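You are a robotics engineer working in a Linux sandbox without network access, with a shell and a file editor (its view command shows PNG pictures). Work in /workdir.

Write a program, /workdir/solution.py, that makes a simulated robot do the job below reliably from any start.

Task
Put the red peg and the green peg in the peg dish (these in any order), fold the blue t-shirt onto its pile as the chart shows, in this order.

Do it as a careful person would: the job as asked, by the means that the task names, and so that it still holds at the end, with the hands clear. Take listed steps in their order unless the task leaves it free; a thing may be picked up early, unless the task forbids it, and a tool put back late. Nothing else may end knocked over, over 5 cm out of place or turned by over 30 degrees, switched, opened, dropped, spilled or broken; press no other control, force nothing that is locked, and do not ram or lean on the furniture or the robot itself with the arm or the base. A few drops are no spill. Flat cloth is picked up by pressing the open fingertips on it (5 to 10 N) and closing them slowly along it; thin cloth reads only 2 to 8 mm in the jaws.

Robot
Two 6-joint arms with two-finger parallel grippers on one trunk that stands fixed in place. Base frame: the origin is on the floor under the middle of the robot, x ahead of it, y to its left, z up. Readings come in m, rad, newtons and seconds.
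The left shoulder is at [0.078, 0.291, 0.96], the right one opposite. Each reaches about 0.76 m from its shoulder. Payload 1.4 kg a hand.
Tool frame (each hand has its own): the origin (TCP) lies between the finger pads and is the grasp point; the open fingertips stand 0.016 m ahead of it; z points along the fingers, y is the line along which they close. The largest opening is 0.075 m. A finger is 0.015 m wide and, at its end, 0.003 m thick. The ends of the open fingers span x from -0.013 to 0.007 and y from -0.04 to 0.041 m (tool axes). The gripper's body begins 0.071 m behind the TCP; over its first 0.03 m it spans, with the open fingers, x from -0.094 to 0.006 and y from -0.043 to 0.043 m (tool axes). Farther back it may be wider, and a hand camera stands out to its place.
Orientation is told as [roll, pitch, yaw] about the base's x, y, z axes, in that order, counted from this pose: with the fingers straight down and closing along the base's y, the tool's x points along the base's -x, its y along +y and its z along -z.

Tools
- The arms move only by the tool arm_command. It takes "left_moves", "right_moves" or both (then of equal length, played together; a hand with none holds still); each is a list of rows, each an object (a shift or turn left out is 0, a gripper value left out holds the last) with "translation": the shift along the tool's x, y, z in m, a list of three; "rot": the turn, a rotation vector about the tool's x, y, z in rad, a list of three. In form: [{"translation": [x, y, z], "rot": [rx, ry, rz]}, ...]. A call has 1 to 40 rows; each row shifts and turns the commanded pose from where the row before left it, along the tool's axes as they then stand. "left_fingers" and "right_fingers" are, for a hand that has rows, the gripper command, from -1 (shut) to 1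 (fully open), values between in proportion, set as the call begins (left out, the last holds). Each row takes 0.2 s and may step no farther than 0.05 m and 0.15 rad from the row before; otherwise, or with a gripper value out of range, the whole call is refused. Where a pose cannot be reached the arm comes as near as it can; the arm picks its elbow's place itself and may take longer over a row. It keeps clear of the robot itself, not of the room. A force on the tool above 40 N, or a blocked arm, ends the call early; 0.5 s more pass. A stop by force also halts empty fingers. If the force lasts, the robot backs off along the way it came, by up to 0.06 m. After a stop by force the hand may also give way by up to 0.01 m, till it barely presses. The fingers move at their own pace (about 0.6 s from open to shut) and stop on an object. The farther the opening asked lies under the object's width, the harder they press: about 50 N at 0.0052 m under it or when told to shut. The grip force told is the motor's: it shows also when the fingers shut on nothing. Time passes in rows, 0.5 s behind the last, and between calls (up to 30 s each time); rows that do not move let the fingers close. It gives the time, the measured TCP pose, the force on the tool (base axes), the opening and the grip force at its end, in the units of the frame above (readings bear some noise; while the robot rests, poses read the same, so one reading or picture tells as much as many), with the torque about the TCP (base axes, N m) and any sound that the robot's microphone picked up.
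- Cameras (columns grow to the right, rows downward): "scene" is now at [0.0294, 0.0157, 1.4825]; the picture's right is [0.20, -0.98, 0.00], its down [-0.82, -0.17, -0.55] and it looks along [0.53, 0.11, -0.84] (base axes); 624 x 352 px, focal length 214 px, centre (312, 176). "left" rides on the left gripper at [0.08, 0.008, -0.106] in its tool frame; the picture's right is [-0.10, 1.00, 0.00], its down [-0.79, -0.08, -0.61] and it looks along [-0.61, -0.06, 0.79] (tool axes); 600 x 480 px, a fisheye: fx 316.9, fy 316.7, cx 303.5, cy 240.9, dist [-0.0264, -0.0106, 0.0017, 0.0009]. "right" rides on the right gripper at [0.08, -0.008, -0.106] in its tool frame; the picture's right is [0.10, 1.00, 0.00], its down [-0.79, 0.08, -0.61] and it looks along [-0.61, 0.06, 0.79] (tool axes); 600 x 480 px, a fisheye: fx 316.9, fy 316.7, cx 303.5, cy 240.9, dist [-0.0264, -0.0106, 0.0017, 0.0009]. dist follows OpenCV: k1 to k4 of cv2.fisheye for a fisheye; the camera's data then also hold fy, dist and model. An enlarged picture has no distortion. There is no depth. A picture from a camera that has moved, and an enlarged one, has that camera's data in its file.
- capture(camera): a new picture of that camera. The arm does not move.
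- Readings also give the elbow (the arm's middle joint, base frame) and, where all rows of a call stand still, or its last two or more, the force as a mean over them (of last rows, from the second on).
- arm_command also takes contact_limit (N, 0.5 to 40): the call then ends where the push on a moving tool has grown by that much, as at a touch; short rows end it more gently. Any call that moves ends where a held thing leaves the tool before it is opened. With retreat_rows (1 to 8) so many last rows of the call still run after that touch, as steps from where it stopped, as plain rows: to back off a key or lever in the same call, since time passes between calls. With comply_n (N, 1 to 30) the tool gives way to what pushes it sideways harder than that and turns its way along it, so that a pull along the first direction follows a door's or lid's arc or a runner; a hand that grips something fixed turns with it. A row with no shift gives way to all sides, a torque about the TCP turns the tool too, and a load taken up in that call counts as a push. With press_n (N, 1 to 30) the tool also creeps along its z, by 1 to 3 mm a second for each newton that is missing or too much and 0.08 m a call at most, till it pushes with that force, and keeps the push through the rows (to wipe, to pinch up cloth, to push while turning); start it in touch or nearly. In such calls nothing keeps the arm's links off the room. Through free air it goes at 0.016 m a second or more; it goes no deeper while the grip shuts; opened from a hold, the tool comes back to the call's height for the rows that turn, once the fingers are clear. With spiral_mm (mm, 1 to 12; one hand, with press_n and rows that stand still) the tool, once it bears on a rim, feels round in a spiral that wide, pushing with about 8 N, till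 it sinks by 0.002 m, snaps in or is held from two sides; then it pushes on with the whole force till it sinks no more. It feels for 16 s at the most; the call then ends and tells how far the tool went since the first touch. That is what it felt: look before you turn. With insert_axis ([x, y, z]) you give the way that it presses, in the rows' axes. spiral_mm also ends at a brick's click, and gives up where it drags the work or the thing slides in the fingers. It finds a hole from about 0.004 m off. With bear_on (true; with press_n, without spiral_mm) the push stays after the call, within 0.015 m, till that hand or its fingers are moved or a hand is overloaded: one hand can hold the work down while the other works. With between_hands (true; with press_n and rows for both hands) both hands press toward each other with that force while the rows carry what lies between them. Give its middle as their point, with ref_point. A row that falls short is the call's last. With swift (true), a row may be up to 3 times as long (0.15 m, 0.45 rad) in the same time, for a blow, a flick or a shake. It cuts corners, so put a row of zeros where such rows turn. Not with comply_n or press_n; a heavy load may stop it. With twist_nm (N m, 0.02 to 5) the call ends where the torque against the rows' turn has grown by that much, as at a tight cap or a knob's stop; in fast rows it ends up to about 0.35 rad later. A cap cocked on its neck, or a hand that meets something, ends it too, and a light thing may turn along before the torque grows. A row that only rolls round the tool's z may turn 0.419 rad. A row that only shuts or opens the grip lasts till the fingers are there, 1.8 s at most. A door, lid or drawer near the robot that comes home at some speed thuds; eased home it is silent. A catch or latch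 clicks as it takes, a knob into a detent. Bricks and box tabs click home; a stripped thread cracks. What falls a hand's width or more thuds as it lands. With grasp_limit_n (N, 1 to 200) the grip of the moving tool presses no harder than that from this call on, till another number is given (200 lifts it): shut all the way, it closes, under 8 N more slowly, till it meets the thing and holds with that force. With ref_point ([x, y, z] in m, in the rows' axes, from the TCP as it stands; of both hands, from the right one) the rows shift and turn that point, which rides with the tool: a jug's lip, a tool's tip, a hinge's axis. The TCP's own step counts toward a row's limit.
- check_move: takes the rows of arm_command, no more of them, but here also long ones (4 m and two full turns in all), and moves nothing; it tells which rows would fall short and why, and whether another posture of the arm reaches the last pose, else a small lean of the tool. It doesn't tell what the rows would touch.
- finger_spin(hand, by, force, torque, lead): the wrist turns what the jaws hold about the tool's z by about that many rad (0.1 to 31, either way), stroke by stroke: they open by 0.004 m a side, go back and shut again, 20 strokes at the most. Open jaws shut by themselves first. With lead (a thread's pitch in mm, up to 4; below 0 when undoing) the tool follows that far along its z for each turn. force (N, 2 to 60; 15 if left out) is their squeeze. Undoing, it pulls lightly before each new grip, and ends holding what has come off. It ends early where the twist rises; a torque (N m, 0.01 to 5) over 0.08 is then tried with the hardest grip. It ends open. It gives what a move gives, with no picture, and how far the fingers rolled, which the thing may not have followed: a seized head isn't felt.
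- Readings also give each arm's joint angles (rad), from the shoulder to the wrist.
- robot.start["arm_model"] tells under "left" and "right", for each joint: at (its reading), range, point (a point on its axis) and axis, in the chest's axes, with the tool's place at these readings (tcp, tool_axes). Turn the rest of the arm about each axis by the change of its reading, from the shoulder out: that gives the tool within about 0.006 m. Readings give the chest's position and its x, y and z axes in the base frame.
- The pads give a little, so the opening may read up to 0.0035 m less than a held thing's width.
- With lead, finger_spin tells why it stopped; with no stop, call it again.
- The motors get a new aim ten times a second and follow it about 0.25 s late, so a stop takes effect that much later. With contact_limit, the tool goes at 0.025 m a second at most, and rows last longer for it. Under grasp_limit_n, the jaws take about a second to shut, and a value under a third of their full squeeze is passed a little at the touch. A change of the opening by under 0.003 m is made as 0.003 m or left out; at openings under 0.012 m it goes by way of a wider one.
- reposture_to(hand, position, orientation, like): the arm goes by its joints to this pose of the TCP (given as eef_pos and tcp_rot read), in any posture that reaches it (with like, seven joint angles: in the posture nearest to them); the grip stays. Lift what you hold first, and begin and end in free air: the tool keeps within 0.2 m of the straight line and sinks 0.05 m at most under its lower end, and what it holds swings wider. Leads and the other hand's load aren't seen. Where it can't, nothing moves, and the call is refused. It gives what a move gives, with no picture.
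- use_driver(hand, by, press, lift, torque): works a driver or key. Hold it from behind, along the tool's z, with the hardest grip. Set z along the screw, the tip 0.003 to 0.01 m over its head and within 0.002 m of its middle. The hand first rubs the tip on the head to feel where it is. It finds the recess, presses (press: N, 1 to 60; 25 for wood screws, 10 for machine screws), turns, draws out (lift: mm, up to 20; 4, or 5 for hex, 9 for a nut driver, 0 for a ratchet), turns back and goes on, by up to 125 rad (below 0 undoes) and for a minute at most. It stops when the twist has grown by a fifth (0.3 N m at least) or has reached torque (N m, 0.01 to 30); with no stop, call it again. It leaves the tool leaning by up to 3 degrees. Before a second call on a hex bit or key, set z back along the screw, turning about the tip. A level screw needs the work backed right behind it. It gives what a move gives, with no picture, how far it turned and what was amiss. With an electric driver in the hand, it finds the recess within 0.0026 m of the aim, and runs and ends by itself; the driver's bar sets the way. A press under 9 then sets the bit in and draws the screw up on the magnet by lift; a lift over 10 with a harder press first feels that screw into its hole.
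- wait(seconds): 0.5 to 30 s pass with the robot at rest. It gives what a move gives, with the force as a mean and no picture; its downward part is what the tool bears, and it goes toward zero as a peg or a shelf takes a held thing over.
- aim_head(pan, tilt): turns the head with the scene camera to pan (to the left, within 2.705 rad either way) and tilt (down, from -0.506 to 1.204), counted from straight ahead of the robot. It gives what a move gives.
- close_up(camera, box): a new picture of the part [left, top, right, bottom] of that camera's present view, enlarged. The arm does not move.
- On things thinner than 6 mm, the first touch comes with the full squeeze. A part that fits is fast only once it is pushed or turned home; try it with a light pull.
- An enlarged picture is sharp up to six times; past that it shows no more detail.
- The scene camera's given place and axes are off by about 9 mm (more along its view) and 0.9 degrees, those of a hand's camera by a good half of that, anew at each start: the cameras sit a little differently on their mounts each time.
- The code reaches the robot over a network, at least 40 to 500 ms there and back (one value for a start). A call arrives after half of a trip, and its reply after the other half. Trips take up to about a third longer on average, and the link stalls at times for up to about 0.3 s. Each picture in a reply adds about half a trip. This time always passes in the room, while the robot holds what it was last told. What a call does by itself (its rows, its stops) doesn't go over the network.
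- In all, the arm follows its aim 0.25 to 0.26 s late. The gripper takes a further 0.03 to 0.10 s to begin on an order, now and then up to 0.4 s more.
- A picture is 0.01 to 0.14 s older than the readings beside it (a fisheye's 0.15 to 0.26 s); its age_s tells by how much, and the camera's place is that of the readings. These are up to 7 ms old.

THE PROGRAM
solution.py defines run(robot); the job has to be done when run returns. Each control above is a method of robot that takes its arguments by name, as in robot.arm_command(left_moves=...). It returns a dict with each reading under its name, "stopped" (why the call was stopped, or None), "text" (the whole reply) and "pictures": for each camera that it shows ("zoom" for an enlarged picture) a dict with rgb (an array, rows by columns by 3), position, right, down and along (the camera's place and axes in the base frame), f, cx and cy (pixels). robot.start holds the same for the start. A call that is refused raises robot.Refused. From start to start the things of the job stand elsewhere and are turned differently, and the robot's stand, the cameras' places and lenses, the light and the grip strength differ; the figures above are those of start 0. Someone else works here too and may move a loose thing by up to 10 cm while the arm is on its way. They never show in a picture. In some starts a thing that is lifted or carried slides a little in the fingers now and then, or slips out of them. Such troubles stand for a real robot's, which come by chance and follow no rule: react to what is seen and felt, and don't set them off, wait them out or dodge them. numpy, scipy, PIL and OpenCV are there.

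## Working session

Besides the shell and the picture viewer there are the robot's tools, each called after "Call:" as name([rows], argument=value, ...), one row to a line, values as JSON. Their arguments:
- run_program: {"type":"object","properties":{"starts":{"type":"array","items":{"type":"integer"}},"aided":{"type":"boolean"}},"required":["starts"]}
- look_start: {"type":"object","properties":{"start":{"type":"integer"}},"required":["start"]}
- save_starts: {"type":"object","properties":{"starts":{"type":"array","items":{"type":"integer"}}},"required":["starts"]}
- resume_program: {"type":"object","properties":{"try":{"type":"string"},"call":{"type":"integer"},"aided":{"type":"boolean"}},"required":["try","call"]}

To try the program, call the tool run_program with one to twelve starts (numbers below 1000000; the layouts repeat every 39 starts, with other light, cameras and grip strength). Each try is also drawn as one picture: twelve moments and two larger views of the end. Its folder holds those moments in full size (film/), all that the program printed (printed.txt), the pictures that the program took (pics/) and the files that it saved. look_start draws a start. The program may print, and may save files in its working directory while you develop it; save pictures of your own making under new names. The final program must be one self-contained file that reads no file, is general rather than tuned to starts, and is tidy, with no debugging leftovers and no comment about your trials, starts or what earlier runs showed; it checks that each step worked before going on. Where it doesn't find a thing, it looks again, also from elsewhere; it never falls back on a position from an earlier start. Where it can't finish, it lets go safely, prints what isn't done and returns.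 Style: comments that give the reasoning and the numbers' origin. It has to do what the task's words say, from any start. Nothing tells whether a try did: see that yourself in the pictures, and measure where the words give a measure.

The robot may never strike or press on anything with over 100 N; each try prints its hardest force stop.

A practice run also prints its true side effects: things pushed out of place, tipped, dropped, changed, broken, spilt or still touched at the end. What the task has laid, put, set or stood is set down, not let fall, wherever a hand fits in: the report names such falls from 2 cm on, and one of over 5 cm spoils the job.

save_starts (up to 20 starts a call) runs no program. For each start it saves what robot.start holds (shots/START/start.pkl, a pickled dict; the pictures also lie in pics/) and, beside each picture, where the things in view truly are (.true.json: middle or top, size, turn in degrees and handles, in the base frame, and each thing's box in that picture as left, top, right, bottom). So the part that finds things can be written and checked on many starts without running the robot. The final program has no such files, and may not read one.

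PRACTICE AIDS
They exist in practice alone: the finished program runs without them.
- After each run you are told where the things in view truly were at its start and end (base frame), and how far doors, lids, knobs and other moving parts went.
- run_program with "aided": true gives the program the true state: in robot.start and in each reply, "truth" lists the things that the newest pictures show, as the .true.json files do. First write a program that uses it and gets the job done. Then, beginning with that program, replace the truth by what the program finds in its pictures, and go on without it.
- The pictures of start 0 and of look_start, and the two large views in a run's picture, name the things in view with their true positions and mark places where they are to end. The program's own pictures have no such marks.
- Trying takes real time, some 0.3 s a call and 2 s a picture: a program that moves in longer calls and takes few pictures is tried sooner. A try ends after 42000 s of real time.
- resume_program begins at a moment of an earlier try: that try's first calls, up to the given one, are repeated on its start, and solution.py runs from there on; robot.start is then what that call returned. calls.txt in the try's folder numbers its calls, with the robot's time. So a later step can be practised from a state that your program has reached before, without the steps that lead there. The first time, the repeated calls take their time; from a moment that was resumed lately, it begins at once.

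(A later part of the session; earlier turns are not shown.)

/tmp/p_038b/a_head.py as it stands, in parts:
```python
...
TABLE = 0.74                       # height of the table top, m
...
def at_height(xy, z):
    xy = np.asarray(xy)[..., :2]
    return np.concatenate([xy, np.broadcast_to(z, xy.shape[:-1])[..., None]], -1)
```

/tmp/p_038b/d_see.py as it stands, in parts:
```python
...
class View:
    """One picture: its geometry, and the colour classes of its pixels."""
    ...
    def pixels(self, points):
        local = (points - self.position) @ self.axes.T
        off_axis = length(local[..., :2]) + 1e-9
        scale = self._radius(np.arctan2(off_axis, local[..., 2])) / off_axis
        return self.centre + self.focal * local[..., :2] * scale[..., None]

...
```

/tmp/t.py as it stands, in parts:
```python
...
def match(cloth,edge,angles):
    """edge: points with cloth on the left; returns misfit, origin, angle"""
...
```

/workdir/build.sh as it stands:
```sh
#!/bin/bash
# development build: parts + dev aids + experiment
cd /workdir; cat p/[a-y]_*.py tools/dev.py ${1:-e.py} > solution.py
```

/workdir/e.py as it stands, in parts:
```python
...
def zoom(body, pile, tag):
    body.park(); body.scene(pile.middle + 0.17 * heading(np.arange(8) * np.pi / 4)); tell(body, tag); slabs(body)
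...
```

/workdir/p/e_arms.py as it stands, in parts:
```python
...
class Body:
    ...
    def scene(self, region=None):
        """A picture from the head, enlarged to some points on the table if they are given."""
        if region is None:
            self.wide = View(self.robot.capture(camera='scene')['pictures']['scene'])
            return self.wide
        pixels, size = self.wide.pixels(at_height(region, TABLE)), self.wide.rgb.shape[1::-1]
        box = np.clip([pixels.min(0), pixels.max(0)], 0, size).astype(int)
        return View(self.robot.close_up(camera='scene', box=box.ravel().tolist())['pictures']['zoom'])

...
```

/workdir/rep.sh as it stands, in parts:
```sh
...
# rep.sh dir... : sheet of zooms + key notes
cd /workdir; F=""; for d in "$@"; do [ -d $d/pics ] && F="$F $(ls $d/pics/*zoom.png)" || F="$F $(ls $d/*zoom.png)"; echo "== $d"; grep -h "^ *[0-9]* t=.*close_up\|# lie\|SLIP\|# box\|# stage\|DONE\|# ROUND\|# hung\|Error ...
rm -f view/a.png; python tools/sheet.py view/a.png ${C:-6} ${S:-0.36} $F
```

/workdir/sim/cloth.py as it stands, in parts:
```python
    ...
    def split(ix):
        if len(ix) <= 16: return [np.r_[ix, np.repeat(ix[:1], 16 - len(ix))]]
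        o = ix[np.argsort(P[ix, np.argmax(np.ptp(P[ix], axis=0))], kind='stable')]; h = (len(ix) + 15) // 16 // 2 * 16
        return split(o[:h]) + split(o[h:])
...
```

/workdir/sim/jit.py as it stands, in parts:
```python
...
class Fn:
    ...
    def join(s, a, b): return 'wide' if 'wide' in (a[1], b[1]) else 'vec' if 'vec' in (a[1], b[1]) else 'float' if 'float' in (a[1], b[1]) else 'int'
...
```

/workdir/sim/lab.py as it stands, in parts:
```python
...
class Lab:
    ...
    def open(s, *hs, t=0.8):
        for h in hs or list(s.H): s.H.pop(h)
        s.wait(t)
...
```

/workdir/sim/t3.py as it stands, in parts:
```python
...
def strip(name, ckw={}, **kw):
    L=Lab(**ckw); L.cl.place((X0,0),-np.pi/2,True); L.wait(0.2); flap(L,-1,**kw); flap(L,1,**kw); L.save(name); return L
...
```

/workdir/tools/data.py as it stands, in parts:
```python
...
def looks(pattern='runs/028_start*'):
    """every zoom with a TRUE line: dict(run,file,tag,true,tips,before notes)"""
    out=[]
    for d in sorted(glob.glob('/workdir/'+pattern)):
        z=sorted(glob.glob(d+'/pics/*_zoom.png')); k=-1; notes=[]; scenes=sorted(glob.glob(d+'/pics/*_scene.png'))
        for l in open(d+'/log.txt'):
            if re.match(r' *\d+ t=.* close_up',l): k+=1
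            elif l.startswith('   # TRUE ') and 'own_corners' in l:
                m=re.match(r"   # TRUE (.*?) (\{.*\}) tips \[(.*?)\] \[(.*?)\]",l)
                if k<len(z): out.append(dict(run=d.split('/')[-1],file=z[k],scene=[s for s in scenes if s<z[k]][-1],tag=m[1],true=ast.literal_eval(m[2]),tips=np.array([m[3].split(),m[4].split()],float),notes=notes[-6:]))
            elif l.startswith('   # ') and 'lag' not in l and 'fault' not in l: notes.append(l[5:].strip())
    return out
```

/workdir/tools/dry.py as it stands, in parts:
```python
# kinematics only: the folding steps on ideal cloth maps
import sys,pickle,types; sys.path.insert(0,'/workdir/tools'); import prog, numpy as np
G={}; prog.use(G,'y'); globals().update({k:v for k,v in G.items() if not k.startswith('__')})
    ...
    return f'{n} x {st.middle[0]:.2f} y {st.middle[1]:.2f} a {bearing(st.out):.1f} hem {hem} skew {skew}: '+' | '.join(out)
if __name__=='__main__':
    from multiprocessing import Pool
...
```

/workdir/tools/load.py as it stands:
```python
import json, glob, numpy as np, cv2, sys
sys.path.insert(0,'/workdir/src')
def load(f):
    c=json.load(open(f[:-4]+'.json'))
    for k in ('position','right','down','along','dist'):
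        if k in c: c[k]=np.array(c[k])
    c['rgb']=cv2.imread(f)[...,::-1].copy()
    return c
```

```bash
cd /workdir; ./build.sh; python -c "import ast;ast.parse(open('solution.py').read())"; cp -r p /tmp/p_039; head -2 e.py
```

```text
END = 1798559755; PEEK, CAP = False, (END - _T0) / 60 - 15
import types
```

Call:
run_program(starts=[110,78,79,85,80,81,90,96,105,84,94,112], aided=true)

```text
start 110: the program ran to its end; ended at 206 s after 120 calls; force stops 0; side effects: none; picture: runs/039_start110/film.png
truly, at the start (base frame, m): peg middle [0.211, 0.211, 0.748], turned 130.0 degrees; peg dish top [0.38, 0.38, 0.744], turned -90.0 degrees; peg middle [0.186, 0.04, 0.748], turned -125.0 degrees; blue t-shirt middle [0.403, -0.017, 0.766], its own corners (two of the hem, then the upper outer ends) [[0.421, -0.02, 0.741], [0.376, 0.029, 0.741], [0.346, 0.059, 0.745], [0.483, -0.074, 0.741]], the middle of its top edge [0.377, 0.095, 0.741], 24% lying open; peg dish middle [0.38, 0.38, 0.755], turned -90.0 degrees; folded blue t-shirt middle [0.432, -0.347, 0.771], turned -88.0 degrees
truly, at the end (base frame, m): peg middle [0.374, 0.358, 0.752], turned -180.0 degrees; peg dish top [0.38, 0.38, 0.744], turned -90.0 degrees; peg middle [0.186, 0.04, 0.748], turned -125.0 degrees; blue t-shirt middle [0.403, -0.017, 0.766], its own corners (two of the hem, then the upper outer ends) [[0.421, -0.02, 0.741], [0.376, 0.029, 0.741], [0.346, 0.059, 0.745], [0.483, -0.074, 0.741]], the middle of its top edge [0.377, 0.095, 0.741], 24% lying open; peg dish middle [0.38, 0.38, 0.755], turned -90.0 degrees; folded blue t-shirt middle [0.432, -0.347, 0.771], turned -88.0 degrees; folded blue t-shirt middle [0.443, -0.354, 0.75],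 turned -91.0 degrees
Not done: the pegs into the dish and the shirt onto its pile, since the pegs are not in the dish.

start 78: the program ran to its end; ended at 98 s after 52 calls; force stops 0; side effects: none; picture: runs/039_start78/film.png
truly, at the start (base frame, m): peg middle [0.525, 0.136, 0.748], turned 1.0 degrees; peg dish top [0.528, 0.279, 0.744], turned -62.0 degrees; peg middle [0.42, -0.25, 0.748], turned 101.0 degrees; blue t-shirt middle [0.592, -0.115, 0.766], its own corners (two of the hem, then the upper outer ends) [[0.608, -0.125, 0.741], [0.586, -0.062, 0.741], [0.571, -0.023, 0.745], [0.643, -0.2, 0.741]], the middle of its top edge [0.613, -0.002, 0.741], 24% lying open; peg dish middle [0.528, 0.279, 0.755], turned -62.0 degrees; folded blue t-shirt middle [0.603, -0.374, 0.771], turned -88.0 degrees; folded blue t-shirt middle [0.614, -0.38, 0.75], turned -90.0 degrees
truly, at the end (base frame, m): peg middle [0.546, 0.302, 0.752], turned -62.0 degrees; peg dish top [0.531, 0.281, 0.744], turned -61.0 degrees; peg middle [0.42, -0.25, 0.748], turned 101.0 degrees; blue t-shirt middle [0.592, -0.115, 0.766], its own corners (two of the hem, then the upper outer ends) [[0.608, -0.125, 0.741], [0.586, -0.062, 0.741], [0.571, -0.023, 0.745], [0.643, -0.2, 0.741]], the middle of its top edge [0.613, -0.002, 0.741], 24% lying open
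Not done: the pegs into the dish and the shirt onto its pile, since the pegs are not in the dish.

start 79: the program ran to its end; ended at 547 s after 329 calls; force stops 0; side effects: none; picture: runs/039_start79/film.png
truly, at the start (base frame, m): peg middle [0.419, 0.05, 0.748], turned -85.0 degrees; peg dish top [0.446, 0.457, 0.744], turned -177.0 degrees; peg middle [0.475, -0.059, 0.748], turned -126.0 degrees; blue t-shirt middle [0.597, 0.18, 0.766], its own corners (two of the hem, then the upper outer ends) [[0.616, 0.179, 0.741], [0.568, 0.225, 0.741], [0.537, 0.254, 0.745], [0.68, 0.127, 0.741]], the middle of its top edge [0.566, 0.291, 0.741], 24% lying open; peg dish middle [0.446, 0.457, 0.755], turned -177.0 degrees; folded blue t-shirt middle [0.518, -0.212, 0.771], turned -94.0 degrees; folded blue t-shirt middle [0.528, -0.224, 0.75], turned -97.0 degrees
truly, at the end (base frame, m): peg middle [0.448, 0.476, 0.752], turned -4.0 degrees; peg dish top [0.446, 0.459, 0.744], turned -177.0 degrees; peg middle [0.441, 0.435, 0.752], turned 0.0 degrees; blue t-shirt middle [0.503, -0.22, 0.795], its own corners (two of the hem, then the upper outer ends) [[0.548, -0.106, 0.778], [0.555, -0.295, 0.791], [0.576, -0.197, 0.791], [0.497, -0.205, 0.787]], the middle of its top edge [0.642, -0.217, 0.78], 31% lying open; folded blue t-shirt middle [0.514, -0.219, 0.771], turned -86.0 degrees; folded blue t-shirt middle [0.514, -0.219, 0.75], turned -89.0 degrees; peg dish middle [0.446, 0.459, 0.755], turned -177.0 degrees

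start 85: the program ran to its end; ended at 517 s after 284 calls; force stops 0; side effects: none; picture: runs/039_start85/film.png
truly, at the start (base frame, m): peg middle [0.386, 0.133, 0.748], turned 121.0 degrees; peg dish top [0.458, 0.348, 0.744], turned 75.0 degrees; peg middle [0.396, -0.266, 0.748], turned -115.0 degrees; blue t-shirt middle [0.566, -0.113, 0.766], its own corners (two of the hem, then the upper outer ends) [[0.584, -0.12, 0.741], [0.551, -0.062, 0.741], [0.529, -0.026, 0.745], [0.631, -0.188, 0.741]], the middle of its top edge [0.568, 0.002, 0.741], 24% lying open; folded blue t-shirt middle [0.564, -0.384, 0.771], turned -96.0 degrees; folded blue t-shirt middle [0.573, -0.399, 0.75], turned -99.0 degrees; peg dish middle [0.458, 0.348, 0.755], turned 75.0 degrees
truly, at the end (base frame, m): peg middle [0.456, 0.33, 0.752], turned 167.0 degrees; peg dish top [0.458, 0.348, 0.744], turned 74.0 degrees; peg middle [0.455, 0.375, 0.752], turned 171.0 degrees; blue t-shirt middle [0.561, -0.393, 0.794], its own corners (two of the hem, then the upper outer ends) [[0.67, -0.331, 0.783], [0.612, -0.498, 0.79], [0.575, -0.386, 0.786], [0.611, -0.447, 0.798]], the middle of its top edge [0.676, -0.427, 0.776], 30% lying open; peg dish middle [0.458, 0.348, 0.755], turned 74.0 degrees

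start 80: the program ran to its end; ended at 390 s after 264 calls; force stops 0; side effects: gw tee is still touched; picture: runs/039_start80/film.png
truly, at the start (base frame, m): peg middle [0.312, 0.27, 0.748], turned -15.0 degrees; peg dish top [0.48, 0.43, 0.744], turned -90.0 degrees; peg middle [0.446, -0.081, 0.748], turned 12.0 degrees; blue t-shirt middle [0.461, 0.1, 0.766], its own corners (two of the hem, then the upper outer ends) [[0.479, 0.093, 0.741], [0.446, 0.151, 0.741], [0.424, 0.187, 0.745], [0.526, 0.025, 0.741]], the middle of its top edge [0.463, 0.215, 0.741], 24% lying open; folded blue t-shirt middle [0.463, -0.336, 0.771], turned -86.0 degrees; folded blue t-shirt middle [0.476, -0.341, 0.75], turned -88.0 degrees; peg dish middle [0.48, 0.43, 0.755], turned -90.0 degrees
truly, at the end (base frame, m): peg middle [0.481, 0.444, 0.752], turned 1.0 degrees; peg dish top [0.48, 0.426, 0.744], turned -90.0 degrees; peg middle [0.479, 0.401, 0.752], turned -174.0 degrees; blue t-shirt middle [0.338, -0.039, 0.76], its own corners (two of the hem, then the upper outer ends) [[0.523, 0.096, 0.742], [0.494, -0.193, 0.742], [0.333, -0.185, 0.748], [0.27, 0.183, 0.826]], the middle of its top edge [0.316, -0.03, 0.746], 62% lying open; peg dish middle [0.48, 0.426, 0.755], turned -90.0 degrees; folding chart middle [0.843, -0.059, 0.873], turned -79.0 degrees; folded blue t-shirt middle [0.464, -0.363, 0.771], turned -86.0 degrees; folded blue t-shirt middle [0.478, -0.368, 0.75], turned -89.0 degrees

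start 81: the program ran to its end; ended at 334 s after 203 calls; force stops 0; side effects: gw peg dish was pushed out of place; picture: runs/039_start81/film.png
truly, at the start (base frame, m): peg middle [0.399, 0.238, 0.748], turned -24.0 degrees; peg dish top [0.279, 0.13, 0.744], turned 97.0 degrees; peg middle [0.347, -0.27, 0.748], turned 53.0 degrees; blue t-shirt middle [0.423, -0.113, 0.766], its own corners (two of the hem, then the upper outer ends) [[0.441, -0.118, 0.741], [0.404, -0.063, 0.741], [0.38, -0.028, 0.745], [0.493, -0.182, 0.741]], the middle of its top edge [0.416, 0.002, 0.741], 24% lying open; peg dish middle [0.279, 0.13, 0.755], turned 97.0 degrees
truly, at the end (base frame, m): peg middle [0.266, 0.121, 0.752], turned 95.0 degrees; peg dish top [0.291, 0.121, 0.744], turned -175.0 degrees; peg middle [0.312, 0.126, 0.752], turned 103.0 degrees; blue t-shirt middle [0.378, -0.472, 0.793], its own corners (two of the hem, then the upper outer ends) [[0.476, -0.449, 0.783], [0.45, -0.557, 0.789], [0.43, -0.453, 0.788], [0.436, -0.512, 0.792]], the middle of its top edge [0.493, -0.486, 0.782], 30% lying open; folded blue t-shirt middle [0.372, -0.466, 0.771], turned -96.0 degrees; folded blue t-shirt middle [0.382, -0.475, 0.75], turned -97.0 degrees

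start 90: the program ran to its end; ended at 424 s after 258 calls; force stops 0; side effects: gw tee pile was pushed out of place; picture: runs/039_start90/film.png
truly, at the start (base frame, m): peg middle [0.214, 0.17, 0.748], turned 175.0 degrees; peg dish top [0.304, 0.388, 0.744], turned 138.0 degrees; peg middle [0.24, -0.188, 0.748], turned -69.0 degrees; blue t-shirt middle [0.402, 0.115, 0.766], its own corners (two of the hem, then the upper outer ends) [[0.417, 0.104, 0.741], [0.402, 0.169, 0.741], [0.393, 0.21, 0.745], [0.442, 0.025, 0.741]], the middle of its top edge [0.437, 0.225, 0.741], 24% lying open; folded blue t-shirt middle [0.412, -0.123, 0.771], turned -83.0 degrees; folded blue t-shirt middle [0.425, -0.125, 0.75], turned -86.0 degrees; peg dish middle [0.304, 0.388, 0.755], turned 138.0 degrees
truly, at the end (base frame, m): peg middle [0.282, 0.371, 0.752], turned 140.0 degrees; peg dish top [0.303, 0.387, 0.744], turned 138.0 degrees; peg middle [0.308, 0.399, 0.752], turned -36.0 degrees; blue t-shirt middle [0.353, 0.057, 0.746], its own corners (two of the hem, then the upper outer ends) [[0.513, -0.143, 0.742], [0.314, -0.164, 0.763], [0.361, 0.135, 0.746], [0.538, 0.202, 0.745]], the middle of its top edge [0.286, 0.245, 0.742], 71% lying open; peg dish middle [0.303, 0.387, 0.755], turned 138.0 degrees; folded blue t-shirt middle [0.425, -0.377, 0.771], turned -83.0 degrees; folded blue t-shirt middle [0.438, -0.378, 0.75], turned -86.0 degrees; folding chart middle [0.727, 0.203, 0.873], turned -88.0 degrees

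start 96: the program ran to its end; ended at 430 s after 301 calls; force stops 0; side effects: gw tee pile was pushed out of place; gw tee is still touched; picture: runs/039_start96/film.png
truly, at the start (base frame, m): peg middle [0.203, 0.459, 0.748], turned 16.0 degrees; peg dish top [0.38, 0.53, 0.744], turned -90.0 degrees; peg middle [0.206, -0.065, 0.748], turned 122.0 degrees; blue t-shirt middle [0.41, 0.108, 0.766], its own corners (two of the hem, then the upper outer ends) [[0.427, 0.099, 0.741], [0.401, 0.161, 0.741], [0.384, 0.199, 0.745], [0.465, 0.026, 0.741]], the middle of its top edge [0.425, 0.222, 0.741], 24% lying open; folded blue t-shirt middle [0.416, -0.143, 0.771], turned -73.0 degrees; folded blue t-shirt middle [0.43, -0.143, 0.75], turned -76.0 degrees; peg dish middle [0.38, 0.53, 0.755], turned -90.0 degrees
truly, at the end (base frame, m): peg middle [0.376, 0.515, 0.752], turned -4.0 degrees; peg dish top [0.38, 0.53, 0.744], turned -90.0 degrees; peg middle [0.375, 0.552, 0.752], turned -5.0 degrees; blue t-shirt middle [0.417, -0.041, 0.762], its own corners (two of the hem, then the upper outer ends) [[0.383, 0.171, 0.742], [0.514, 0.082, 0.743], [0.493, -0.129, 0.755], [0.287, 0.016, 0.759]], the middle of its top edge [0.432, -0.035, 0.762], 47% lying open; folded blue t-shirt middle [0.449, -0.32, 0.75], turned -79.0 degrees; folded blue t-shirt middle [0.429, -0.331, 0.771], turned -80.0 degrees; folding chart middle [0.746, 0.052, 0.873], turned -81.0 degrees

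start 105: the program ran to its end; ended at 473 s after 362 calls; force stops 0; side effects: gw tee pile was pushed out of place; gw tee is still touched; picture: runs/039_start105/film.png
truly, at the start (base frame, m): peg middle [0.293, 0.205, 0.748], turned -89.0 degrees; peg dish top [0.48, 0.38, 0.744], turned -90.0 degrees; peg middle [0.305, -0.292, 0.748], turned -67.0 degrees; blue t-shirt middle [0.456, 0.034, 0.766], its own corners (two of the hem, then the upper outer ends) [[0.472, 0.024, 0.741], [0.45, 0.087, 0.741], [0.435, 0.126, 0.745], [0.507, -0.051, 0.741]], the middle of its top edge [0.477, 0.147, 0.741], 24% lying open; peg dish middle [0.48, 0.38, 0.755], turned -90.0 degrees; folded blue t-shirt middle [0.508, -0.268, 0.771], turned -111.0 degrees; folded blue t-shirt middle [0.514, -0.275, 0.75], turned -114.0 degrees
truly, at the end (base frame, m): peg middle [0.479, 0.363, 0.752], turned 3.0 degrees; peg dish top [0.479, 0.38, 0.744], turned -90.0 degrees; peg middle [0.473, 0.406, 0.752], turned 7.0 degrees; blue t-shirt middle [0.316, 0.033, 0.762], its own corners (two of the hem, then the upper outer ends) [[0.246, 0.19, 0.751], [0.387, 0.116, 0.741], [0.264, -0.164, 0.765], [0.466, 0.15, 0.741]], the middle of its top edge [0.392, -0.1, 0.745], 46% lying open; folded blue t-shirt middle [0.504, -0.392, 0.771], turned -110.0 degrees; folded blue t-shirt middle [0.509, -0.399, 0.75], turned -113.0 degrees; peg dish middle [0.479, 0.38, 0.755], turned -90.0 degrees; folding chart middle [0.829, -0.02, 0.873], turned -75.0 degrees

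start 84: the program ran to its end; ended at 462 s after 303 calls; force stops 0; side effects: gw tee is still touched; picture: runs/039_start84/film.png
truly, at the start (base frame, m): peg middle [0.386, 0.258, 0.748], turned -33.0 degrees; peg dish top [0.37, 0.458, 0.744], turned 1.0 degrees; peg middle [0.338, -0.443, 0.748], turned -161.0 degrees; blue t-shirt middle [0.542, 0.009, 0.766], its own corners (two of the hem, then the upper outer ends) [[0.561, 0.01, 0.741], [0.507, 0.049, 0.741], [0.472, 0.073, 0.745], [0.633, -0.031, 0.741]], the middle of its top edge [0.495, 0.114, 0.741], 24% lying open; peg dish middle [0.37, 0.458, 0.755], turned 1.0 degrees; folded blue t-shirt middle [0.638, -0.372, 0.771], turned -78.0 degrees; folded blue t-shirt middle [0.651, -0.371, 0.75], turned -80.0 degrees
truly, at the end (base frame, m): peg middle [0.371, 0.44, 0.752], turned 6.0 degrees; peg dish top [0.37, 0.457, 0.744], turned 1.0 degrees; peg middle [0.361, 0.471, 0.751], turned -176.0 degrees; blue t-shirt middle [0.41, -0.027, 0.748], its own corners (two of the hem, then the upper outer ends) [[0.332, -0.052, 0.783], [0.515, -0.206, 0.81], [0.63, 0.057, 0.741], [0.281, 0.057, 0.651]], the middle of its top edge [0.431, 0.117, 0.742], 64% lying open; folded blue t-shirt middle [0.632, -0.377, 0.771], turned -76.0 degrees; folded blue t-shirt middle [0.645, -0.375, 0.75], turned -78.0 degrees; folding chart middle [0.89, 0.003, 0.873], turned -105.0 degrees

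start 94: the program ran to its end; ended at 511 s after 338 calls; force stops 0; side effects: gw peg dish was pushed out of place; picture: runs/039_start94/film.png
truly, at the start (base frame, m): peg middle [0.349, 0.275, 0.748], turned -48.0 degrees; peg dish top [0.403, 0.107, 0.744], turned -28.0 degrees; peg middle [0.394, -0.322, 0.748], turned -155.0 degrees; blue t-shirt middle [0.432, -0.194, 0.766], its own corners (two of the hem, then the upper outer ends) [[0.449, -0.202, 0.741], [0.422, -0.141, 0.741], [0.404, -0.103, 0.745], [0.489, -0.274, 0.741]], the middle of its top edge [0.445, -0.08, 0.741], 24% lying open; peg dish middle [0.403, 0.107, 0.755], turned -28.0 degrees; folded blue t-shirt middle [0.454, -0.548, 0.771], turned -90.0 degrees; folded blue t-shirt middle [0.465, -0.557, 0.75], turned -92.0 degrees
truly, at the end (base frame, m): peg middle [0.507, 0.373, 0.752], turned -104.0 degrees; peg dish top [0.522, 0.363, 0.744], turned -23.0 degrees; peg middle [0.54, 0.359, 0.752], turned -107.0 degrees; blue t-shirt middle [0.38, 0.004, 0.748], its own corners (two of the hem, then the upper outer ends) [[0.329, 0.231, 0.759], [0.432, 0.227, 0.758], [0.374, -0.087, 0.778], [0.433, -0.101, 0.745]], the middle of its top edge [0.392, -0.192, 0.742], 52% lying open; folded blue t-shirt middle [0.454, -0.548, 0.771], turned -90.0 degrees; folded blue t-shirt middle [0.465, -0.557, 0.75], turned -92.0 degrees

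start 112: the program ran to its end; ended at 429 s after 258 calls; force stops 0; side effects: gw tee pile was pushed out of place; gw tee is still touched; picture: runs/039_start112/film.png
truly, at the start (base frame, m): peg middle [0.373, 0.312, 0.748], turned 176.0 degrees; peg dish top [0.53, 0.53, 0.744], turned -90.0 degrees; peg middle [0.363, 0.021, 0.748], turned -121.0 degrees; blue t-shirt middle [0.545, 0.198, 0.766], its own corners (two of the hem, then the upper outer ends) [[0.564, 0.195, 0.741], [0.52, 0.246, 0.741], [0.492, 0.277, 0.745], [0.623, 0.138, 0.741]], the middle of its top edge [0.524, 0.312, 0.741], 24% lying open; folded blue t-shirt middle [0.569, -0.102, 0.771], turned -104.0 degrees; folded blue t-shirt middle [0.577, -0.113, 0.75], turned -106.0 degrees
truly, at the end (base frame, m): peg middle [0.534, 0.505, 0.752], turned -178.0 degrees; peg dish top [0.53, 0.528, 0.744], turned -90.0 degrees; peg middle [0.534, 0.546, 0.752], turned 4.0 degrees; blue t-shirt middle [0.42, 0.063, 0.758], its own corners (two of the hem, then the upper outer ends) [[0.51, -0.018, 0.742], [0.359, -0.153, 0.744], [0.436, -0.015, 0.741], [0.5, 0.228, 0.749]], the middle of its top edge [0.448, 0.221, 0.742], 42% lying open; peg dish middle [0.53, 0.528, 0.755], turned -90.0 degrees; folded blue t-shirt middle [0.565, -0.378, 0.771], turned -102.0 degrees; folded blue t-shirt middle [0.573, -0.391, 0.75], turned -105.0 degrees
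```

```bash
cd /workdir; mkdir -p keep; cp -r runs/039_* keep/; for d in runs/039*; do echo "== $d $(ls -l --time-style=+%H:%M $d/log.txt | awk '{print $6}')"; python - <<EOF
import re
L=open('$d/log.txt').read()
r=[float(x) for x in re.findall(r' real (\d+) ',L)]; t=re.findall(r' t=([\d.]+) ',L)
print(len(r),'calls real min',round(sum(r)/60),'t',t[-1])
out=[]; tt=0
for l in L.split('\n'):
    m=re.match(r' *\d+ t=([\d.]+) ',l)
    if m: tt=float(m.group(1))
    if 'lie:' in l:
        w=l.split(); out.append(f"\n {tt:.0f} L({w[3]},{w[4]},{w[5]},A{float(re.search(r'area (\S+)',l).group(1)):.3f},{re.search(r'folds (\[.*?\])',l).group(1)}{' NEAT' if 'True' in l else ''})")
    elif '# hung' in l and 'median' in l: w=l.split(); out.append(f"h{float(w[2]):.2f}/{float(w[4]):.2f}/s{float(w[-1]):.2f}{'*' if int(w[-3])>15 else ''}")
    elif 'ROUND' in l and 'newer' in l: out.append(l.split()[2].upper())
    elif 'SLIP' in l: out.append('SLIP:'+l.split('SLIP')[1][:28])
    elif 'far fold' in l: out.append('FAR')
    elif '# box' in l or '# package' in l: out.append('box'+l.split('size')[1].split('fill')[0])
    elif 'on pile:' in l: out.append('ONPILE')
    elif 'Error' in l or 'Trouble:' in l: out.append(l[:60])
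print(*out)
EOF
done
```

```text
== runs/039_start105 15:56
362 calls real min 160 t 473.3

 67 L(0.0126,0.0152,mess,A0.034,[0.026 0.022]) h0.29/0.27/s0.45 SIDE h0.30/0.29/s0.42 
 101 L(0.011,0.0153,hem,A0.101,[0.214 0.09 ]) h0.41/0.40/s0.30 END h0.38/0.29/s0.37 SIDE h0.31/0.23/s0.35 
 141 L(0.0051,0.0078,sideways,A0.108,[0.08  0.138]) h0.31/0.22/s0.37* 
 158 L(0.0047,0.0049,sideways,A0.106,[0.094 0.086] NEAT) 
 158 L(0.0047,0.0049,sideways,A0.106,[0.094 0.086] NEAT) FAR box 0.154 0.419  SLIP: the sides are not folded in box 0.154 0.419  SLIP: the sides are not folded in 
 175 L(0.0118,0.01,mess,A0.060,[ 0.028 -0.055]) h0.27/0.15/s0.48 DIAGONAL h0.44/0.41/s0.30 END h0.33/0.29/s0.38 SIDE h0.25/0.21/s0.36 
 246 L(0.0052,0.011,sideways,A0.101,[0.091 0.104]) h0.27/0.23/s0.36* 
 263 L(0.0069,0.0095,sideways,A0.105,[0.127 0.057]) h0.41/0.27/s0.33 
 282 L(0.009,0.0119,sideways,A0.101,[0.098 0.091]) h0.27/0.14/s0.35 
 299 L(0.0093,0.0068,sideways,A0.085,[0.064 0.032]) h0.27/0.17/s0.35 
 317 L(0.0116,0.0098,mess,A0.106,[0.147 0.087]) h0.29/0.20/s0.43* DIAGONAL h0.36/0.27/s0.34 SIDE h0.25/0.20/s0.32 
 367 L(0.007,0.0139,sideways,A0.079,[0.068 0.07 ]) h0.33/0.23/s0.24* 
 384 L(0.007,0.013,sideways,A0.093,[0.096 0.115]) h0.23/0.13/s0.33 
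 402 L(0.0047,0.0126,sideways,A0.077,[0.008 0.077]) h0.32/0.22/s0.27* 
 420 L(0.0072,0.0126,sideways,A0.098,[0.11  0.126]) h0.27/0.17/s0.30 
 439 L(0.006,0.0129,sideways,A0.089,[0.075 0.078]) h0.23/0.12/s0.45 DIAGONAL     if _time.time() - _T0 > CAP * 60: raise TimeoutError('de TimeoutError: dev cap
== runs/039_start110 13:28
117 calls real min 11 t 204.9
<run_path>.Trouble: the pegs are not in the dish
== runs/039_start112 15:41
258 calls real min 145 t 428.4

 69 L(0.0128,0.0152,mess,A0.035,[0.013 0.036]) h0.23/0.13/s0.41 DIAGONAL h0.43/0.39/s0.26 END h0.33/0.25/s0.39 SIDE h0.31/0.22/s0.38 
 162 L(0.0037,0.0116,sideways,A0.099,[0.094 0.099]) h0.35/0.22/s0.33* 
 184 L(0.0049,0.006,sideways,A0.090,[0.046 0.078]) h0.37/0.28/s0.37 
 206 L(0.0045,0.0079,sideways,A0.100,[0.073 0.087] NEAT) h0.38/0.25/s0.36* 
 229 L(0.0104,0.0138,mess,A0.098,[0.168 0.045]) h0.29/0.17/s0.44 DIAGONAL h0.46/0.38/s0.31 END h0.41/0.21/s0.36* SIDE h0.32/0.21/s0.33* 
 316 L(0.006,0.0109,sideways,A0.100,[0.054 0.141]) h0.38/0.25/s0.34 
 338 L(0.0056,0.005,sideways,A0.096,[0.082 0.053]) h0.33/0.24/s0.35* 
 361 L(0.0053,0.0061,sideways,A0.116,[0.14  0.098]) h0.36/0.23/s0.38 
 384 L(0.0067,0.0056,sideways,A0.097,[0.088 0.052]) h0.35/0.25/s0.35* 
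 406 L(0.0064,0.0067,sideways,A0.115,[0.136 0.1  ])     if _time.time() - _T0 > CAP * 60: raise TimeoutError('de TimeoutError: dev cap
== runs/039_start78 13:21
52 calls real min 6 t 98.0
<run_path>.Trouble: the pegs are not in the dish
== runs/039_start79 15:56
329 calls real min 159 t 546.9

 112 L(0.0126,0.016,mess,A0.038,[ 0.081 -0.023]) h0.19/0.14/s0.38 DIAGONAL h0.24/0.17/s0.37 
 153 L(0.0047,0.0098,sideways,A0.074,[-0.014  0.052]) h0.28/0.24/s0.30 
 174 L(0.0082,0.0143,sideways,A0.075,[-0.06   0.063]) SLIP: the cloth is out of reach 
 174 L(0.0082,0.0143,sideways,A0.075,[-0.06   0.062]) SLIP: the cloth is out of reach 
 174 L(0.0082,0.0143,sideways,A0.075,[-0.061  0.063]) SLIP: the cloth is out of reach 
 174 L(0.0082,0.0143,sideways,A0.075,[-0.06   0.063]) h0.24/0.13/s0.46 DIAGONAL h0.41/0.28/s0.32 SIDE h0.39/0.27/s0.30 
 242 L(0.0119,0.0148,mess,A0.116,[0.183 0.138]) h0.18/0.13/s0.45 DIAGONAL h0.26/0.17/s0.39 
 280 L(0.0088,0.0068,sideways,A0.085,[0.081 0.023]) SLIP: the cloth is out of reach 
 280 L(0.0087,0.0068,sideways,A0.085,[0.08  0.023]) SLIP: the cloth is out of reach 
 280 L(0.0087,0.0068,sideways,A0.085,[0.082 0.022]) SLIP: the cloth is out of reach 
 280 L(0.0087,0.0068,sideways,A0.085,[0.083 0.021]) SLIP: the cloth is out of reach 
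 280 L(0.0087,0.0068,sideways,A0.085,[0.083 0.022]) h0.26/0.12/s0.50* DIAGONAL h0.33/0.27/s0.38 SIDE h0.34/0.29/s0.35 
 346 L(0.0068,0.0101,sideways,A0.108,[0.142 0.084]) h0.32/0.26/s0.35 
 369 L(0.009,0.0081,sideways,A0.108,[0.153 0.047]) h0.38/0.25/s0.32 
 391 L(0.0071,0.0051,sideways,A0.123,[0.149 0.129]) h0.33/0.20/s0.37* 
 413 L(0.0069,0.0077,sideways,A0.104,[0.084 0.078] NEAT) 
 413 L(0.0069,0.0077,sideways,A0.104,[0.085 0.078] NEAT) FAR box 0.1718 0.4276  box 0.1974 0.2192  box 0.1875 0.232  box 0.1872 0.232  box 0.1872 0.232  ONPILE     if _time.time() - _T0 > CAP * 60: raise TimeoutError('de TimeoutError: dev cap
== runs/039_start80 15:41
264 calls real min 145 t 390.0

 63 L(0.0126,0.0151,mess,A0.035,[0.028 0.022]) h0.22/0.09/s0.44 DIAGONAL h0.32/0.18/s0.50* DIAGONAL h0.36/0.27/s0.37 SIDE h0.31/0.23/s0.35 
 147 L(0.008,0.0088,sideways,A0.095,[0.095 0.088]) h0.38/0.29/s0.35* 
 167 L(0.0089,0.0119,sideways,A0.092,[0.143 0.017]) h0.39/0.28/s0.32 
 187 L(0.0087,0.0106,sideways,A0.113,[0.2   0.068]) h0.39/0.27/s0.26* 
 208 L(0.0101,0.0129,mess,A0.088,[0.143 0.06 ]) h0.33/0.21/s0.46 DIAGONAL h0.49/0.25/s0.32 SIDE h0.39/0.28/s0.30 
 270 L(0.0051,0.0131,sideways,A0.091,[0.196 0.085]) h0.31/0.20/s0.26 
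 289 L(0.0098,0.0126,mess,A0.069,[0.069 0.02 ]) h0.25/0.19/s0.45* DIAGONAL h0.44/0.25/s0.32 SIDE h0.38/0.26/s0.30 
 348 L(0.0135,0.0163,mess,A0.084,[0.157 0.027]) h0.32/0.23/s0.46* DIAGONAL     if _time.time() - _T0 > CAP * 60: raise TimeoutError('de TimeoutError: dev cap
== runs/039_start81 14:56
203 calls real min 99 t 333.1

 81 L(0.0131,0.0154,mess,A0.034,[0.027 0.017]) h0.22/0.18/s0.44 DIAGONAL h0.43/0.38/s0.28* END h0.35/0.30/s0.37 SIDE h0.31/0.26/s0.35 
 161 L(0.0042,0.0049,sideways,A0.115,[0.113 0.13 ]) h0.32/0.23/s0.36* 
 181 L(0.0035,0.0038,sideways,A0.108,[0.097 0.093] NEAT) 
 181 L(0.0034,0.0039,sideways,A0.108,[0.097 0.093] NEAT) FAR box 0.177 0.4206  box 0.1944 0.2049  box 0.183 0.2136  box 0.1831 0.2137  box 0.1831 0.2137  ONPILE ONPILE
== runs/039_start84 15:41
303 calls real min 146 t 461.6

 119 L(0.0116,0.0158,mess,A0.038,[ 0.038 -0.012]) h0.25/0.16/s0.37 DIAGONAL h0.40/0.37/s0.27 END h0.29/0.25/s0.35 SIDE h0.30/0.25/s0.33 
 201 L(0.004,0.0129,sideways,A0.101,[0.089 0.134]) h0.30/0.21/s0.30* 
 222 L(0.0044,0.0068,sideways,A0.093,[0.026 0.111]) h0.31/0.25/s0.37 
 242 L(0.0051,0.0072,sideways,A0.101,[0.021 0.142]) h0.33/0.23/s0.36* 
 263 L(0.0092,0.0129,sideways,A0.112,[0.143 0.084]) h0.31/0.19/s0.34 
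 284 L(0.0075,0.0051,sideways,A0.087,[0.038 0.044]) h0.31/0.15/s0.44* DIAGONAL h0.38/0.25/s0.37 SIDE h0.27/0.21/s0.35 
 342 L(0.0071,0.0139,sideways,A0.091,[0.09  0.089]) h0.34/0.22/s0.28* 
 362 L(0.0052,0.0127,sideways,A0.090,[0.07  0.094]) h0.31/0.20/s0.32 
 382 L(0.0095,0.0129,mess,A0.099,[0.152 0.06 ]) h0.21/0.10/s0.45 DIAGONAL h0.38/0.37/s0.33* SIDE h0.31/0.23/s0.31* 
 443 L(0.012,0.0155,hem,A0.102,[0.237 0.115]) h0.46/0.43/s0.28 END     if _time.time() - _T0 > CAP * 60: raise TimeoutError('de TimeoutError: dev cap
== runs/039_start85 15:55
284 calls real min 159 t 515.1

 76 L(0.0125,0.0151,mess,A0.037,[0.044 0.022]) h0.19/0.08/s0.45 DIAGONAL h0.18/0.11/s0.39 
 125 L(0.0052,0.007,sideways,A0.070,[-0.026  0.021]) h0.17/0.15/s0.35 
 150 L(0.0118,0.0089,mess,A0.077,[ 0.108 -0.036]) h0.20/0.13/s0.45 DIAGONAL h0.26/0.17/s0.40 
 193 L(0.0097,0.0082,sideways,A0.083,[ 0.111 -0.037]) SLIP: the cloth is out of reach 
 193 L(0.0097,0.0082,sideways,A0.084,[ 0.111 -0.037]) SLIP: the cloth is out of reach 
 193 L(0.0097,0.0082,sideways,A0.084,[ 0.111 -0.037]) SLIP: the cloth is out of reach 
 193 L(0.0096,0.0082,sideways,A0.084,[ 0.111 -0.037]) SLIP: the cloth is out of reach 
 193 L(0.0097,0.0082,sideways,A0.084,[ 0.111 -0.037]) h0.26/0.18/s0.49 DIAGONAL h0.28/0.22/s0.39* DIAGONAL h0.37/0.30/s0.26 END h0.35/0.27/s0.30* SIDE h0.32/0.27/s0.27* 
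 317 L(0.0098,0.004,sideways,A0.101,[0.016 0.162]) h0.35/0.22/s0.36 
 342 L(0.0071,0.0057,sideways,A0.102,[0.083 0.079] NEAT) h0.37/0.24/s0.36* 
 366 L(0.0058,0.0035,sideways,A0.109,[0.094 0.101] NEAT) 
 366 L(0.0058,0.0035,sideways,A0.109,[0.094 0.101] NEAT) FAR box 0.1706 0.4237  box 0.1869 0.2122  box 0.1786 0.2251  box 0.1785 0.2251  box 0.1785 0.2251  ONPILE ONPILE
== runs/039_start90 15:40
258 calls real min 145 t 423.4

 88 L(0.0124,0.015,mess,A0.035,[0.026 0.028]) h0.29/0.28/s0.46 SIDE h0.25/0.23/s0.44 
 131 L(0.0112,0.0155,hem,A0.102,[0.227 0.085]) h0.43/0.40/s0.29 END h0.40/0.30/s0.36 SIDE h0.35/0.26/s0.33 
 179 L(0.0069,0.0091,sideways,A0.105,[0.122 0.102]) h0.33/0.26/s0.37* 
 201 L(0.0058,0.0089,sideways,A0.110,[0.128 0.062]) h0.41/0.24/s0.36 
 223 L(0.008,0.0073,sideways,A0.107,[0.131 0.074]) h0.35/0.22/s0.37 
 246 L(0.0079,0.0092,sideways,A0.089,[0.059 0.032]) h0.39/0.25/s0.35 
 268 L(0.0098,0.0073,sideways,A0.101,[0.128 0.08 ]) h0.25/0.16/s0.50* DIAGONAL h0.34/0.27/s0.39 SIDE h0.35/0.30/s0.36 
 332 L(0.0063,0.0071,sideways,A0.111,[0.108 0.11 ] NEAT) h0.38/0.25/s0.38* 
 354 L(0.0106,0.0131,mess,A0.104,[0.121 0.074]) h0.27/0.15/s0.50 DIAGONAL h0.37/0.29/s0.40* SIDE h0.38/0.33/s0.37* 
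 419 L(0.0044,0.0051,sideways,A0.105,[0.121 0.061])     if _time.time() - _T0 > CAP * 60: raise TimeoutError('de TimeoutError: dev cap
== runs/039_start94 15:55
338 calls real min 158 t 511.2

 76 L(0.0128,0.0153,mess,A0.035,[0.031 0.018]) h0.31/0.29/s0.46 SIDE h0.31/0.29/s0.44 
 114 L(0.0108,0.0136,hem,A0.099,[0.233 0.084]) h0.45/0.43/s0.28 END h0.32/0.24/s0.39 SIDE h0.29/0.21/s0.37 
 160 L(0.0061,0.0101,sideways,A0.092,[0.095 0.05 ]) h0.29/0.23/s0.30* 
 179 L(0.0038,0.0029,sideways,A0.121,[0.136 0.128]) h0.33/0.22/s0.37 
 200 L(0.0046,0.0046,sideways,A0.107,[0.09  0.093] NEAT) h0.29/0.19/s0.37* 
 220 L(0.0047,0.0031,sideways,A0.109,[0.094 0.106] NEAT) 
 220 L(0.0047,0.0031,sideways,A0.109,[0.096 0.104] NEAT) SLIP: the cloth is not in the fin 
 236 L(0.005,0.0031,sideways,A0.108,[0.085 0.111] NEAT) SLIP: the cloth is not in the fin 
 250 L(0.0051,0.0033,sideways,A0.107,[0.088 0.107] NEAT) h0.30/0.19/s0.37 
 270 L(0.0069,0.0037,sideways,A0.104,[0.083 0.095] NEAT) h0.39/0.26/s0.36* 
 290 L(0.0069,0.004,sideways,A0.104,[0.086 0.094] NEAT) 
 290 L(0.0069,0.004,sideways,A0.104,[0.086 0.094] NEAT) FAR box 0.207 0.4122  SLIP: the sides are not folded in box 0.207 0.4122  SLIP: the sides are not folded in 
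 310 L(0.0108,0.0074,sideways,A0.083,[0.019 0.086]) h0.28/0.16/s0.37 
 331 L(0.0075,0.0047,sideways,A0.087,[0.015 0.078]) h0.26/0.15/s0.36* 
 351 L(0.0105,0.0085,mess,A0.072,[-0.05   0.093]) h0.27/0.14/s0.43 DIAGONAL h0.43/0.33/s0.27* END h0.37/0.30/s0.36 SIDE h0.32/0.28/s0.33 
 430 L(0.0071,0.01,sideways,A0.104,[0.183 0.054]) h0.38/0.35/s0.25* 
 451 L(0.0081,0.0047,sideways,A0.120,[0.164 0.114]) h0.32/0.26/s0.38 
 472 L(0.0049,0.0044,sideways,A0.104,[0.1   0.082] NEAT) h0.27/0.23/s0.38* 
 492 L(0.0043,0.0048,sideways,A0.111,[0.107 0.098] NEAT) 
 492 L(0.0044,0.0048,sideways,A0.111,[0.107 0.103] NEAT) FAR     if _time.time() - _T0 > CAP * 60: raise TimeoutError('de TimeoutError: dev cap
== runs/039_start96 15:41
301 calls real min 144 t 430.0

 100 L(0.0124,0.015,mess,A0.036,[0.037 0.025]) h0.25/0.21/s0.45 DIAGONAL h0.39/0.28/s0.38* SIDE h0.39/0.28/s0.35* 
 157 L(0.0064,0.006,sideways,A0.112,[0.167 0.061]) h0.41/0.27/s0.33 
 176 L(0.0094,0.009,sideways,A0.104,[0.082 0.089]) h0.33/0.19/s0.36 
 196 L(0.0101,0.0073,sideways,A0.089,[0.089 0.033]) h0.29/0.21/s0.33 
 215 L(0.0105,0.0089,mess,A0.111,[0.157 0.095]) h0.30/0.21/s0.48* DIAGONAL h0.37/0.28/s0.40 SIDE h0.31/0.24/s0.37 
 269 L(0.0069,0.0081,sideways,A0.103,[0.071 0.115]) h0.27/0.21/s0.36 
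 288 L(0.0041,0.0056,sideways,A0.114,[0.104 0.109] NEAT) h0.28/0.16/s0.37 
 306 L(0.0042,0.0061,sideways,A0.108,[0.067 0.112]) h0.37/0.23/s0.37* 
 325 L(0.0055,0.0056,sideways,A0.110,[0.074 0.124]) h0.33/0.20/s0.38 
 347 L(0.0058,0.0044,sideways,A0.106,[0.072 0.106]) h0.27/0.15/s0.49* DIAGONAL h0.39/0.12/s0.38 DIAGONAL h0.43/0.39/s0.25* END     if _time.time() - _T0 > CAP * 60: raise TimeoutError('de TimeoutError: dev cap
```

```bash
cd /workdir; grep -h "on pile:" runs/039*/log.txt | cut -c1-300; python tools/story.py view/a.png 5 0.43 'ONPILE|package|pinched|strip|folded' runs/039_start{79,81,85}
```

```text
   # on pile: pile [ 0.471 -0.186] 8.83 box [ 0.012 -0.002] -5.7296 0.2093 0.2482 fill 0.9468 suns [(array([-0.003, -0.03 ]), np.float64(0.012953418438755193))]
   # on pile: pile [ 0.388 -0.181] -1.3378 box [ 0.012 -0.006] -1.1459 0.1939 0.2402 fill 0.9855 suns [(array([0.002, 0.007]), np.float64(-0.013192414142259246))]
   # on pile: pile [ 0.386 -0.462] -8.4998 box [ 0.002 -0.002] 0.573 0.2063 0.241 fill 0.9845 suns [(array([-0.007,  0.016]), np.float64(0.06063117261673989))]
   # on pile: pile [ 0.485 -0.193] 12.7614 box [ 0.007 -0.005] -0.573 0.1969 0.2362 fill 0.9896 suns [(array([-0.002,  0.011]), np.float64(-0.035508607508195844))]
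   # on pile: pile [ 0.585 -0.379] -14.3455 box [-0.009  0.   ] -0.573 0.1981 0.2581 fill 0.9766 suns [(array([-0.002,  0.013]), np.float64(-0.015083305374896216))]
25
```

View /workdir/view/a.png

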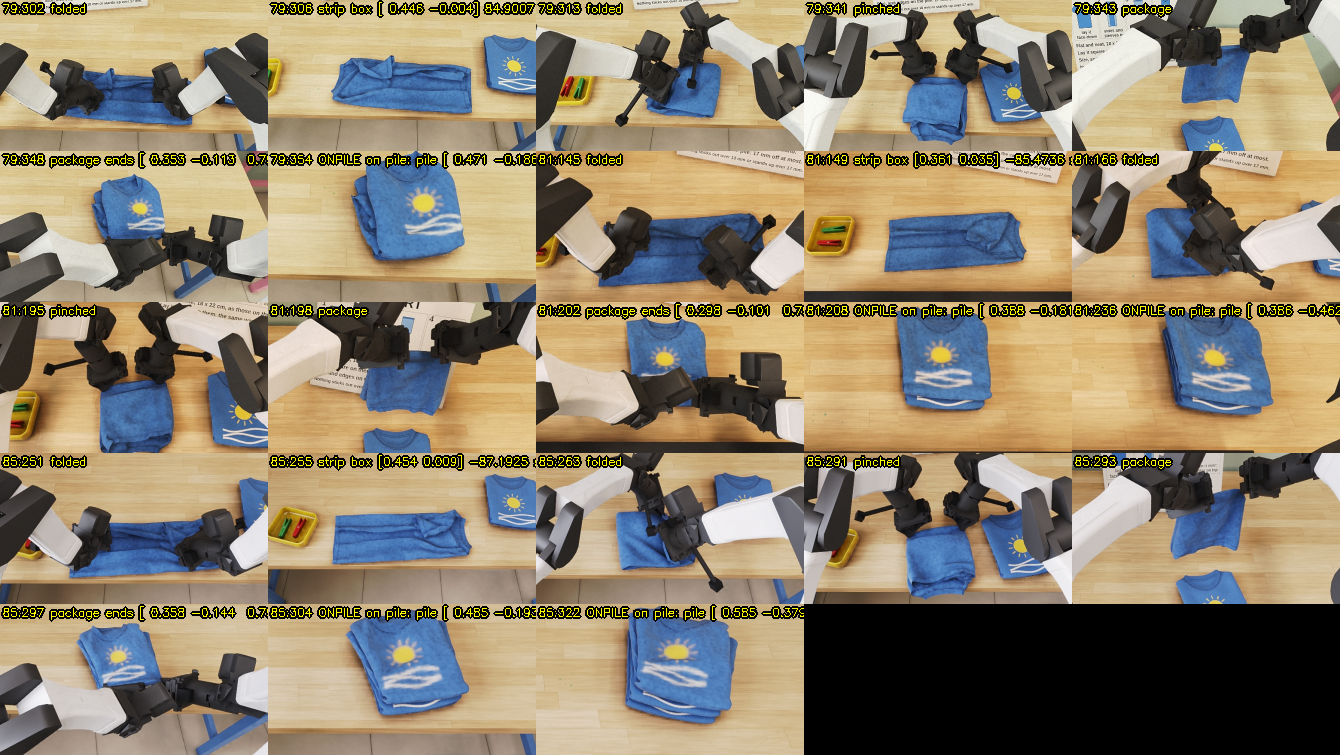

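```bash
cd /workdir; cat > tools/turns.py <<'EOF'
# turns.py out dirs... : each lie (with fit) and the hang that follows
import sys,re,glob,types,cv2,numpy as np
sys.path.insert(0,'/workdir/tools'); import prog
from load import load
G=globals(); prog.use(G,'h'); N=[]
def note(*a): N.append(a)
def items(d):
    L=open(d+'/log.txt').read().split('\n'); files=sorted(glob.glob(d+'/pics/*zoom.png')); k=-1; out=[]; t=0
    for i,l in enumerate(L):
        m=re.match(r' *\d+ t=([\d.]+)',l)
        if m: t=float(m.group(1))
        if re.match(r' *\d+ t=.* close_up',l):
            k+=1; nx=[]
            for m in L[i+1:]:
                if re.match(r' *\d+ t=',m): break
                nx.append(m.strip('# '))
            tag=next((m.split()[1] for m in nx if m.startswith('TRUE')),'box'); more=' '.join(m for m in nx if not m.startswith(('TRUE','lead','transit','pair','lag')))
            if tag=='hung': tag='hung' if 'ROUND' in more else 'hung2'; more=L[i-1].strip('# ')
            if tag=='seen': tag='lie' if 'lie:' in more else 'strip' if 'box' in more else 'pick'
            hov=[]
            for m in L[i+1:]:
                if 'close_up' in m: break
                if 'hover' in m: hov.append([float(x) for x in re.search(r'\[(.*?)\]',m).group(1).split()])
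            if k<len(files): out.append(dict(f=files[k],tag=tag,more=more,t=t,hov=hov,true=next((m for m in nx if m.startswith('TRUE')),'')))
    return out
def top(it,W=224,H=190,s=380):
    v=View(load(it['f'])); r,c=np.mgrid[:H,:W]; P=np.stack([0.2+(H-r)/s,(W/2-c)/s],-1)
    px=v.pixels(at_height(P,TABLE+0.003)).astype(np.float32); im=cv2.remap(v.rgb[...,::-1].copy(),px,None,cv2.INTER_AREA)
    g=im.astype(np.float32); m=(im[...,0].astype(int)-im[...,2]>25)
    if m.any(): lo,hi=np.percentile(g[...,0][m],[1,99]); g[m]=(g[m]*np.clip((g[...,0][m]-lo*0.6)/(hi-lo*0.6),0,1)[:,None]/np.maximum(g[...,0][m],1)[:,None]*255)
    im=np.clip(g,0,255).astype(np.uint8)
    for h in it['hov']: cv2.drawMarker(im,(int(W/2-h[1]*s),int(H-(h[0]-0.2)*s)),(0,0,255),1,7,2)
    return im
if __name__=='__main__':
  tiles=[]; flt=sys.argv[2]
  for d in sys.argv[3:]:
    last=-9
    for it in items(d):
        if not re.fullmatch(flt,it['tag']): continue
        if it['tag']=='lie':
            if it['t']==last or float(re.search(r'area (\S+)',it['more']).group(1))<0.045: continue
            last=it['t']
        if it['tag'] in('lie','pick','strip'): im=top(it)
        else: im=cv2.resize(cv2.imread(it['f'])[:,104:520],(224,190),interpolation=cv2.INTER_AREA)
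        t=f"{d.split('start')[-1]}:{it['t']:.0f} "+(' '.join(it['more'].split()[2:5])[:18] if it['tag']=='lie' else it['tag'])
        for c,w in (((0,0,0),3),((0,255,255),1)): cv2.putText(im,t,(2,11),0,0.38,c,w)
        tiles.append(im)
  while len(tiles)%6: tiles.append(0*tiles[0])
  cv2.imwrite(sys.argv[1],np.vstack([np.hstack(tiles[k:k+6]) for k in range(0,len(tiles),6)])); print(len(tiles))
EOF
python tools/turns.py view/a.png lie keep/039_start{105,112,84,80}; python tools/turns.py view/b.png lie keep/039_start{90,94,96,81}
```

```text
42
36
```

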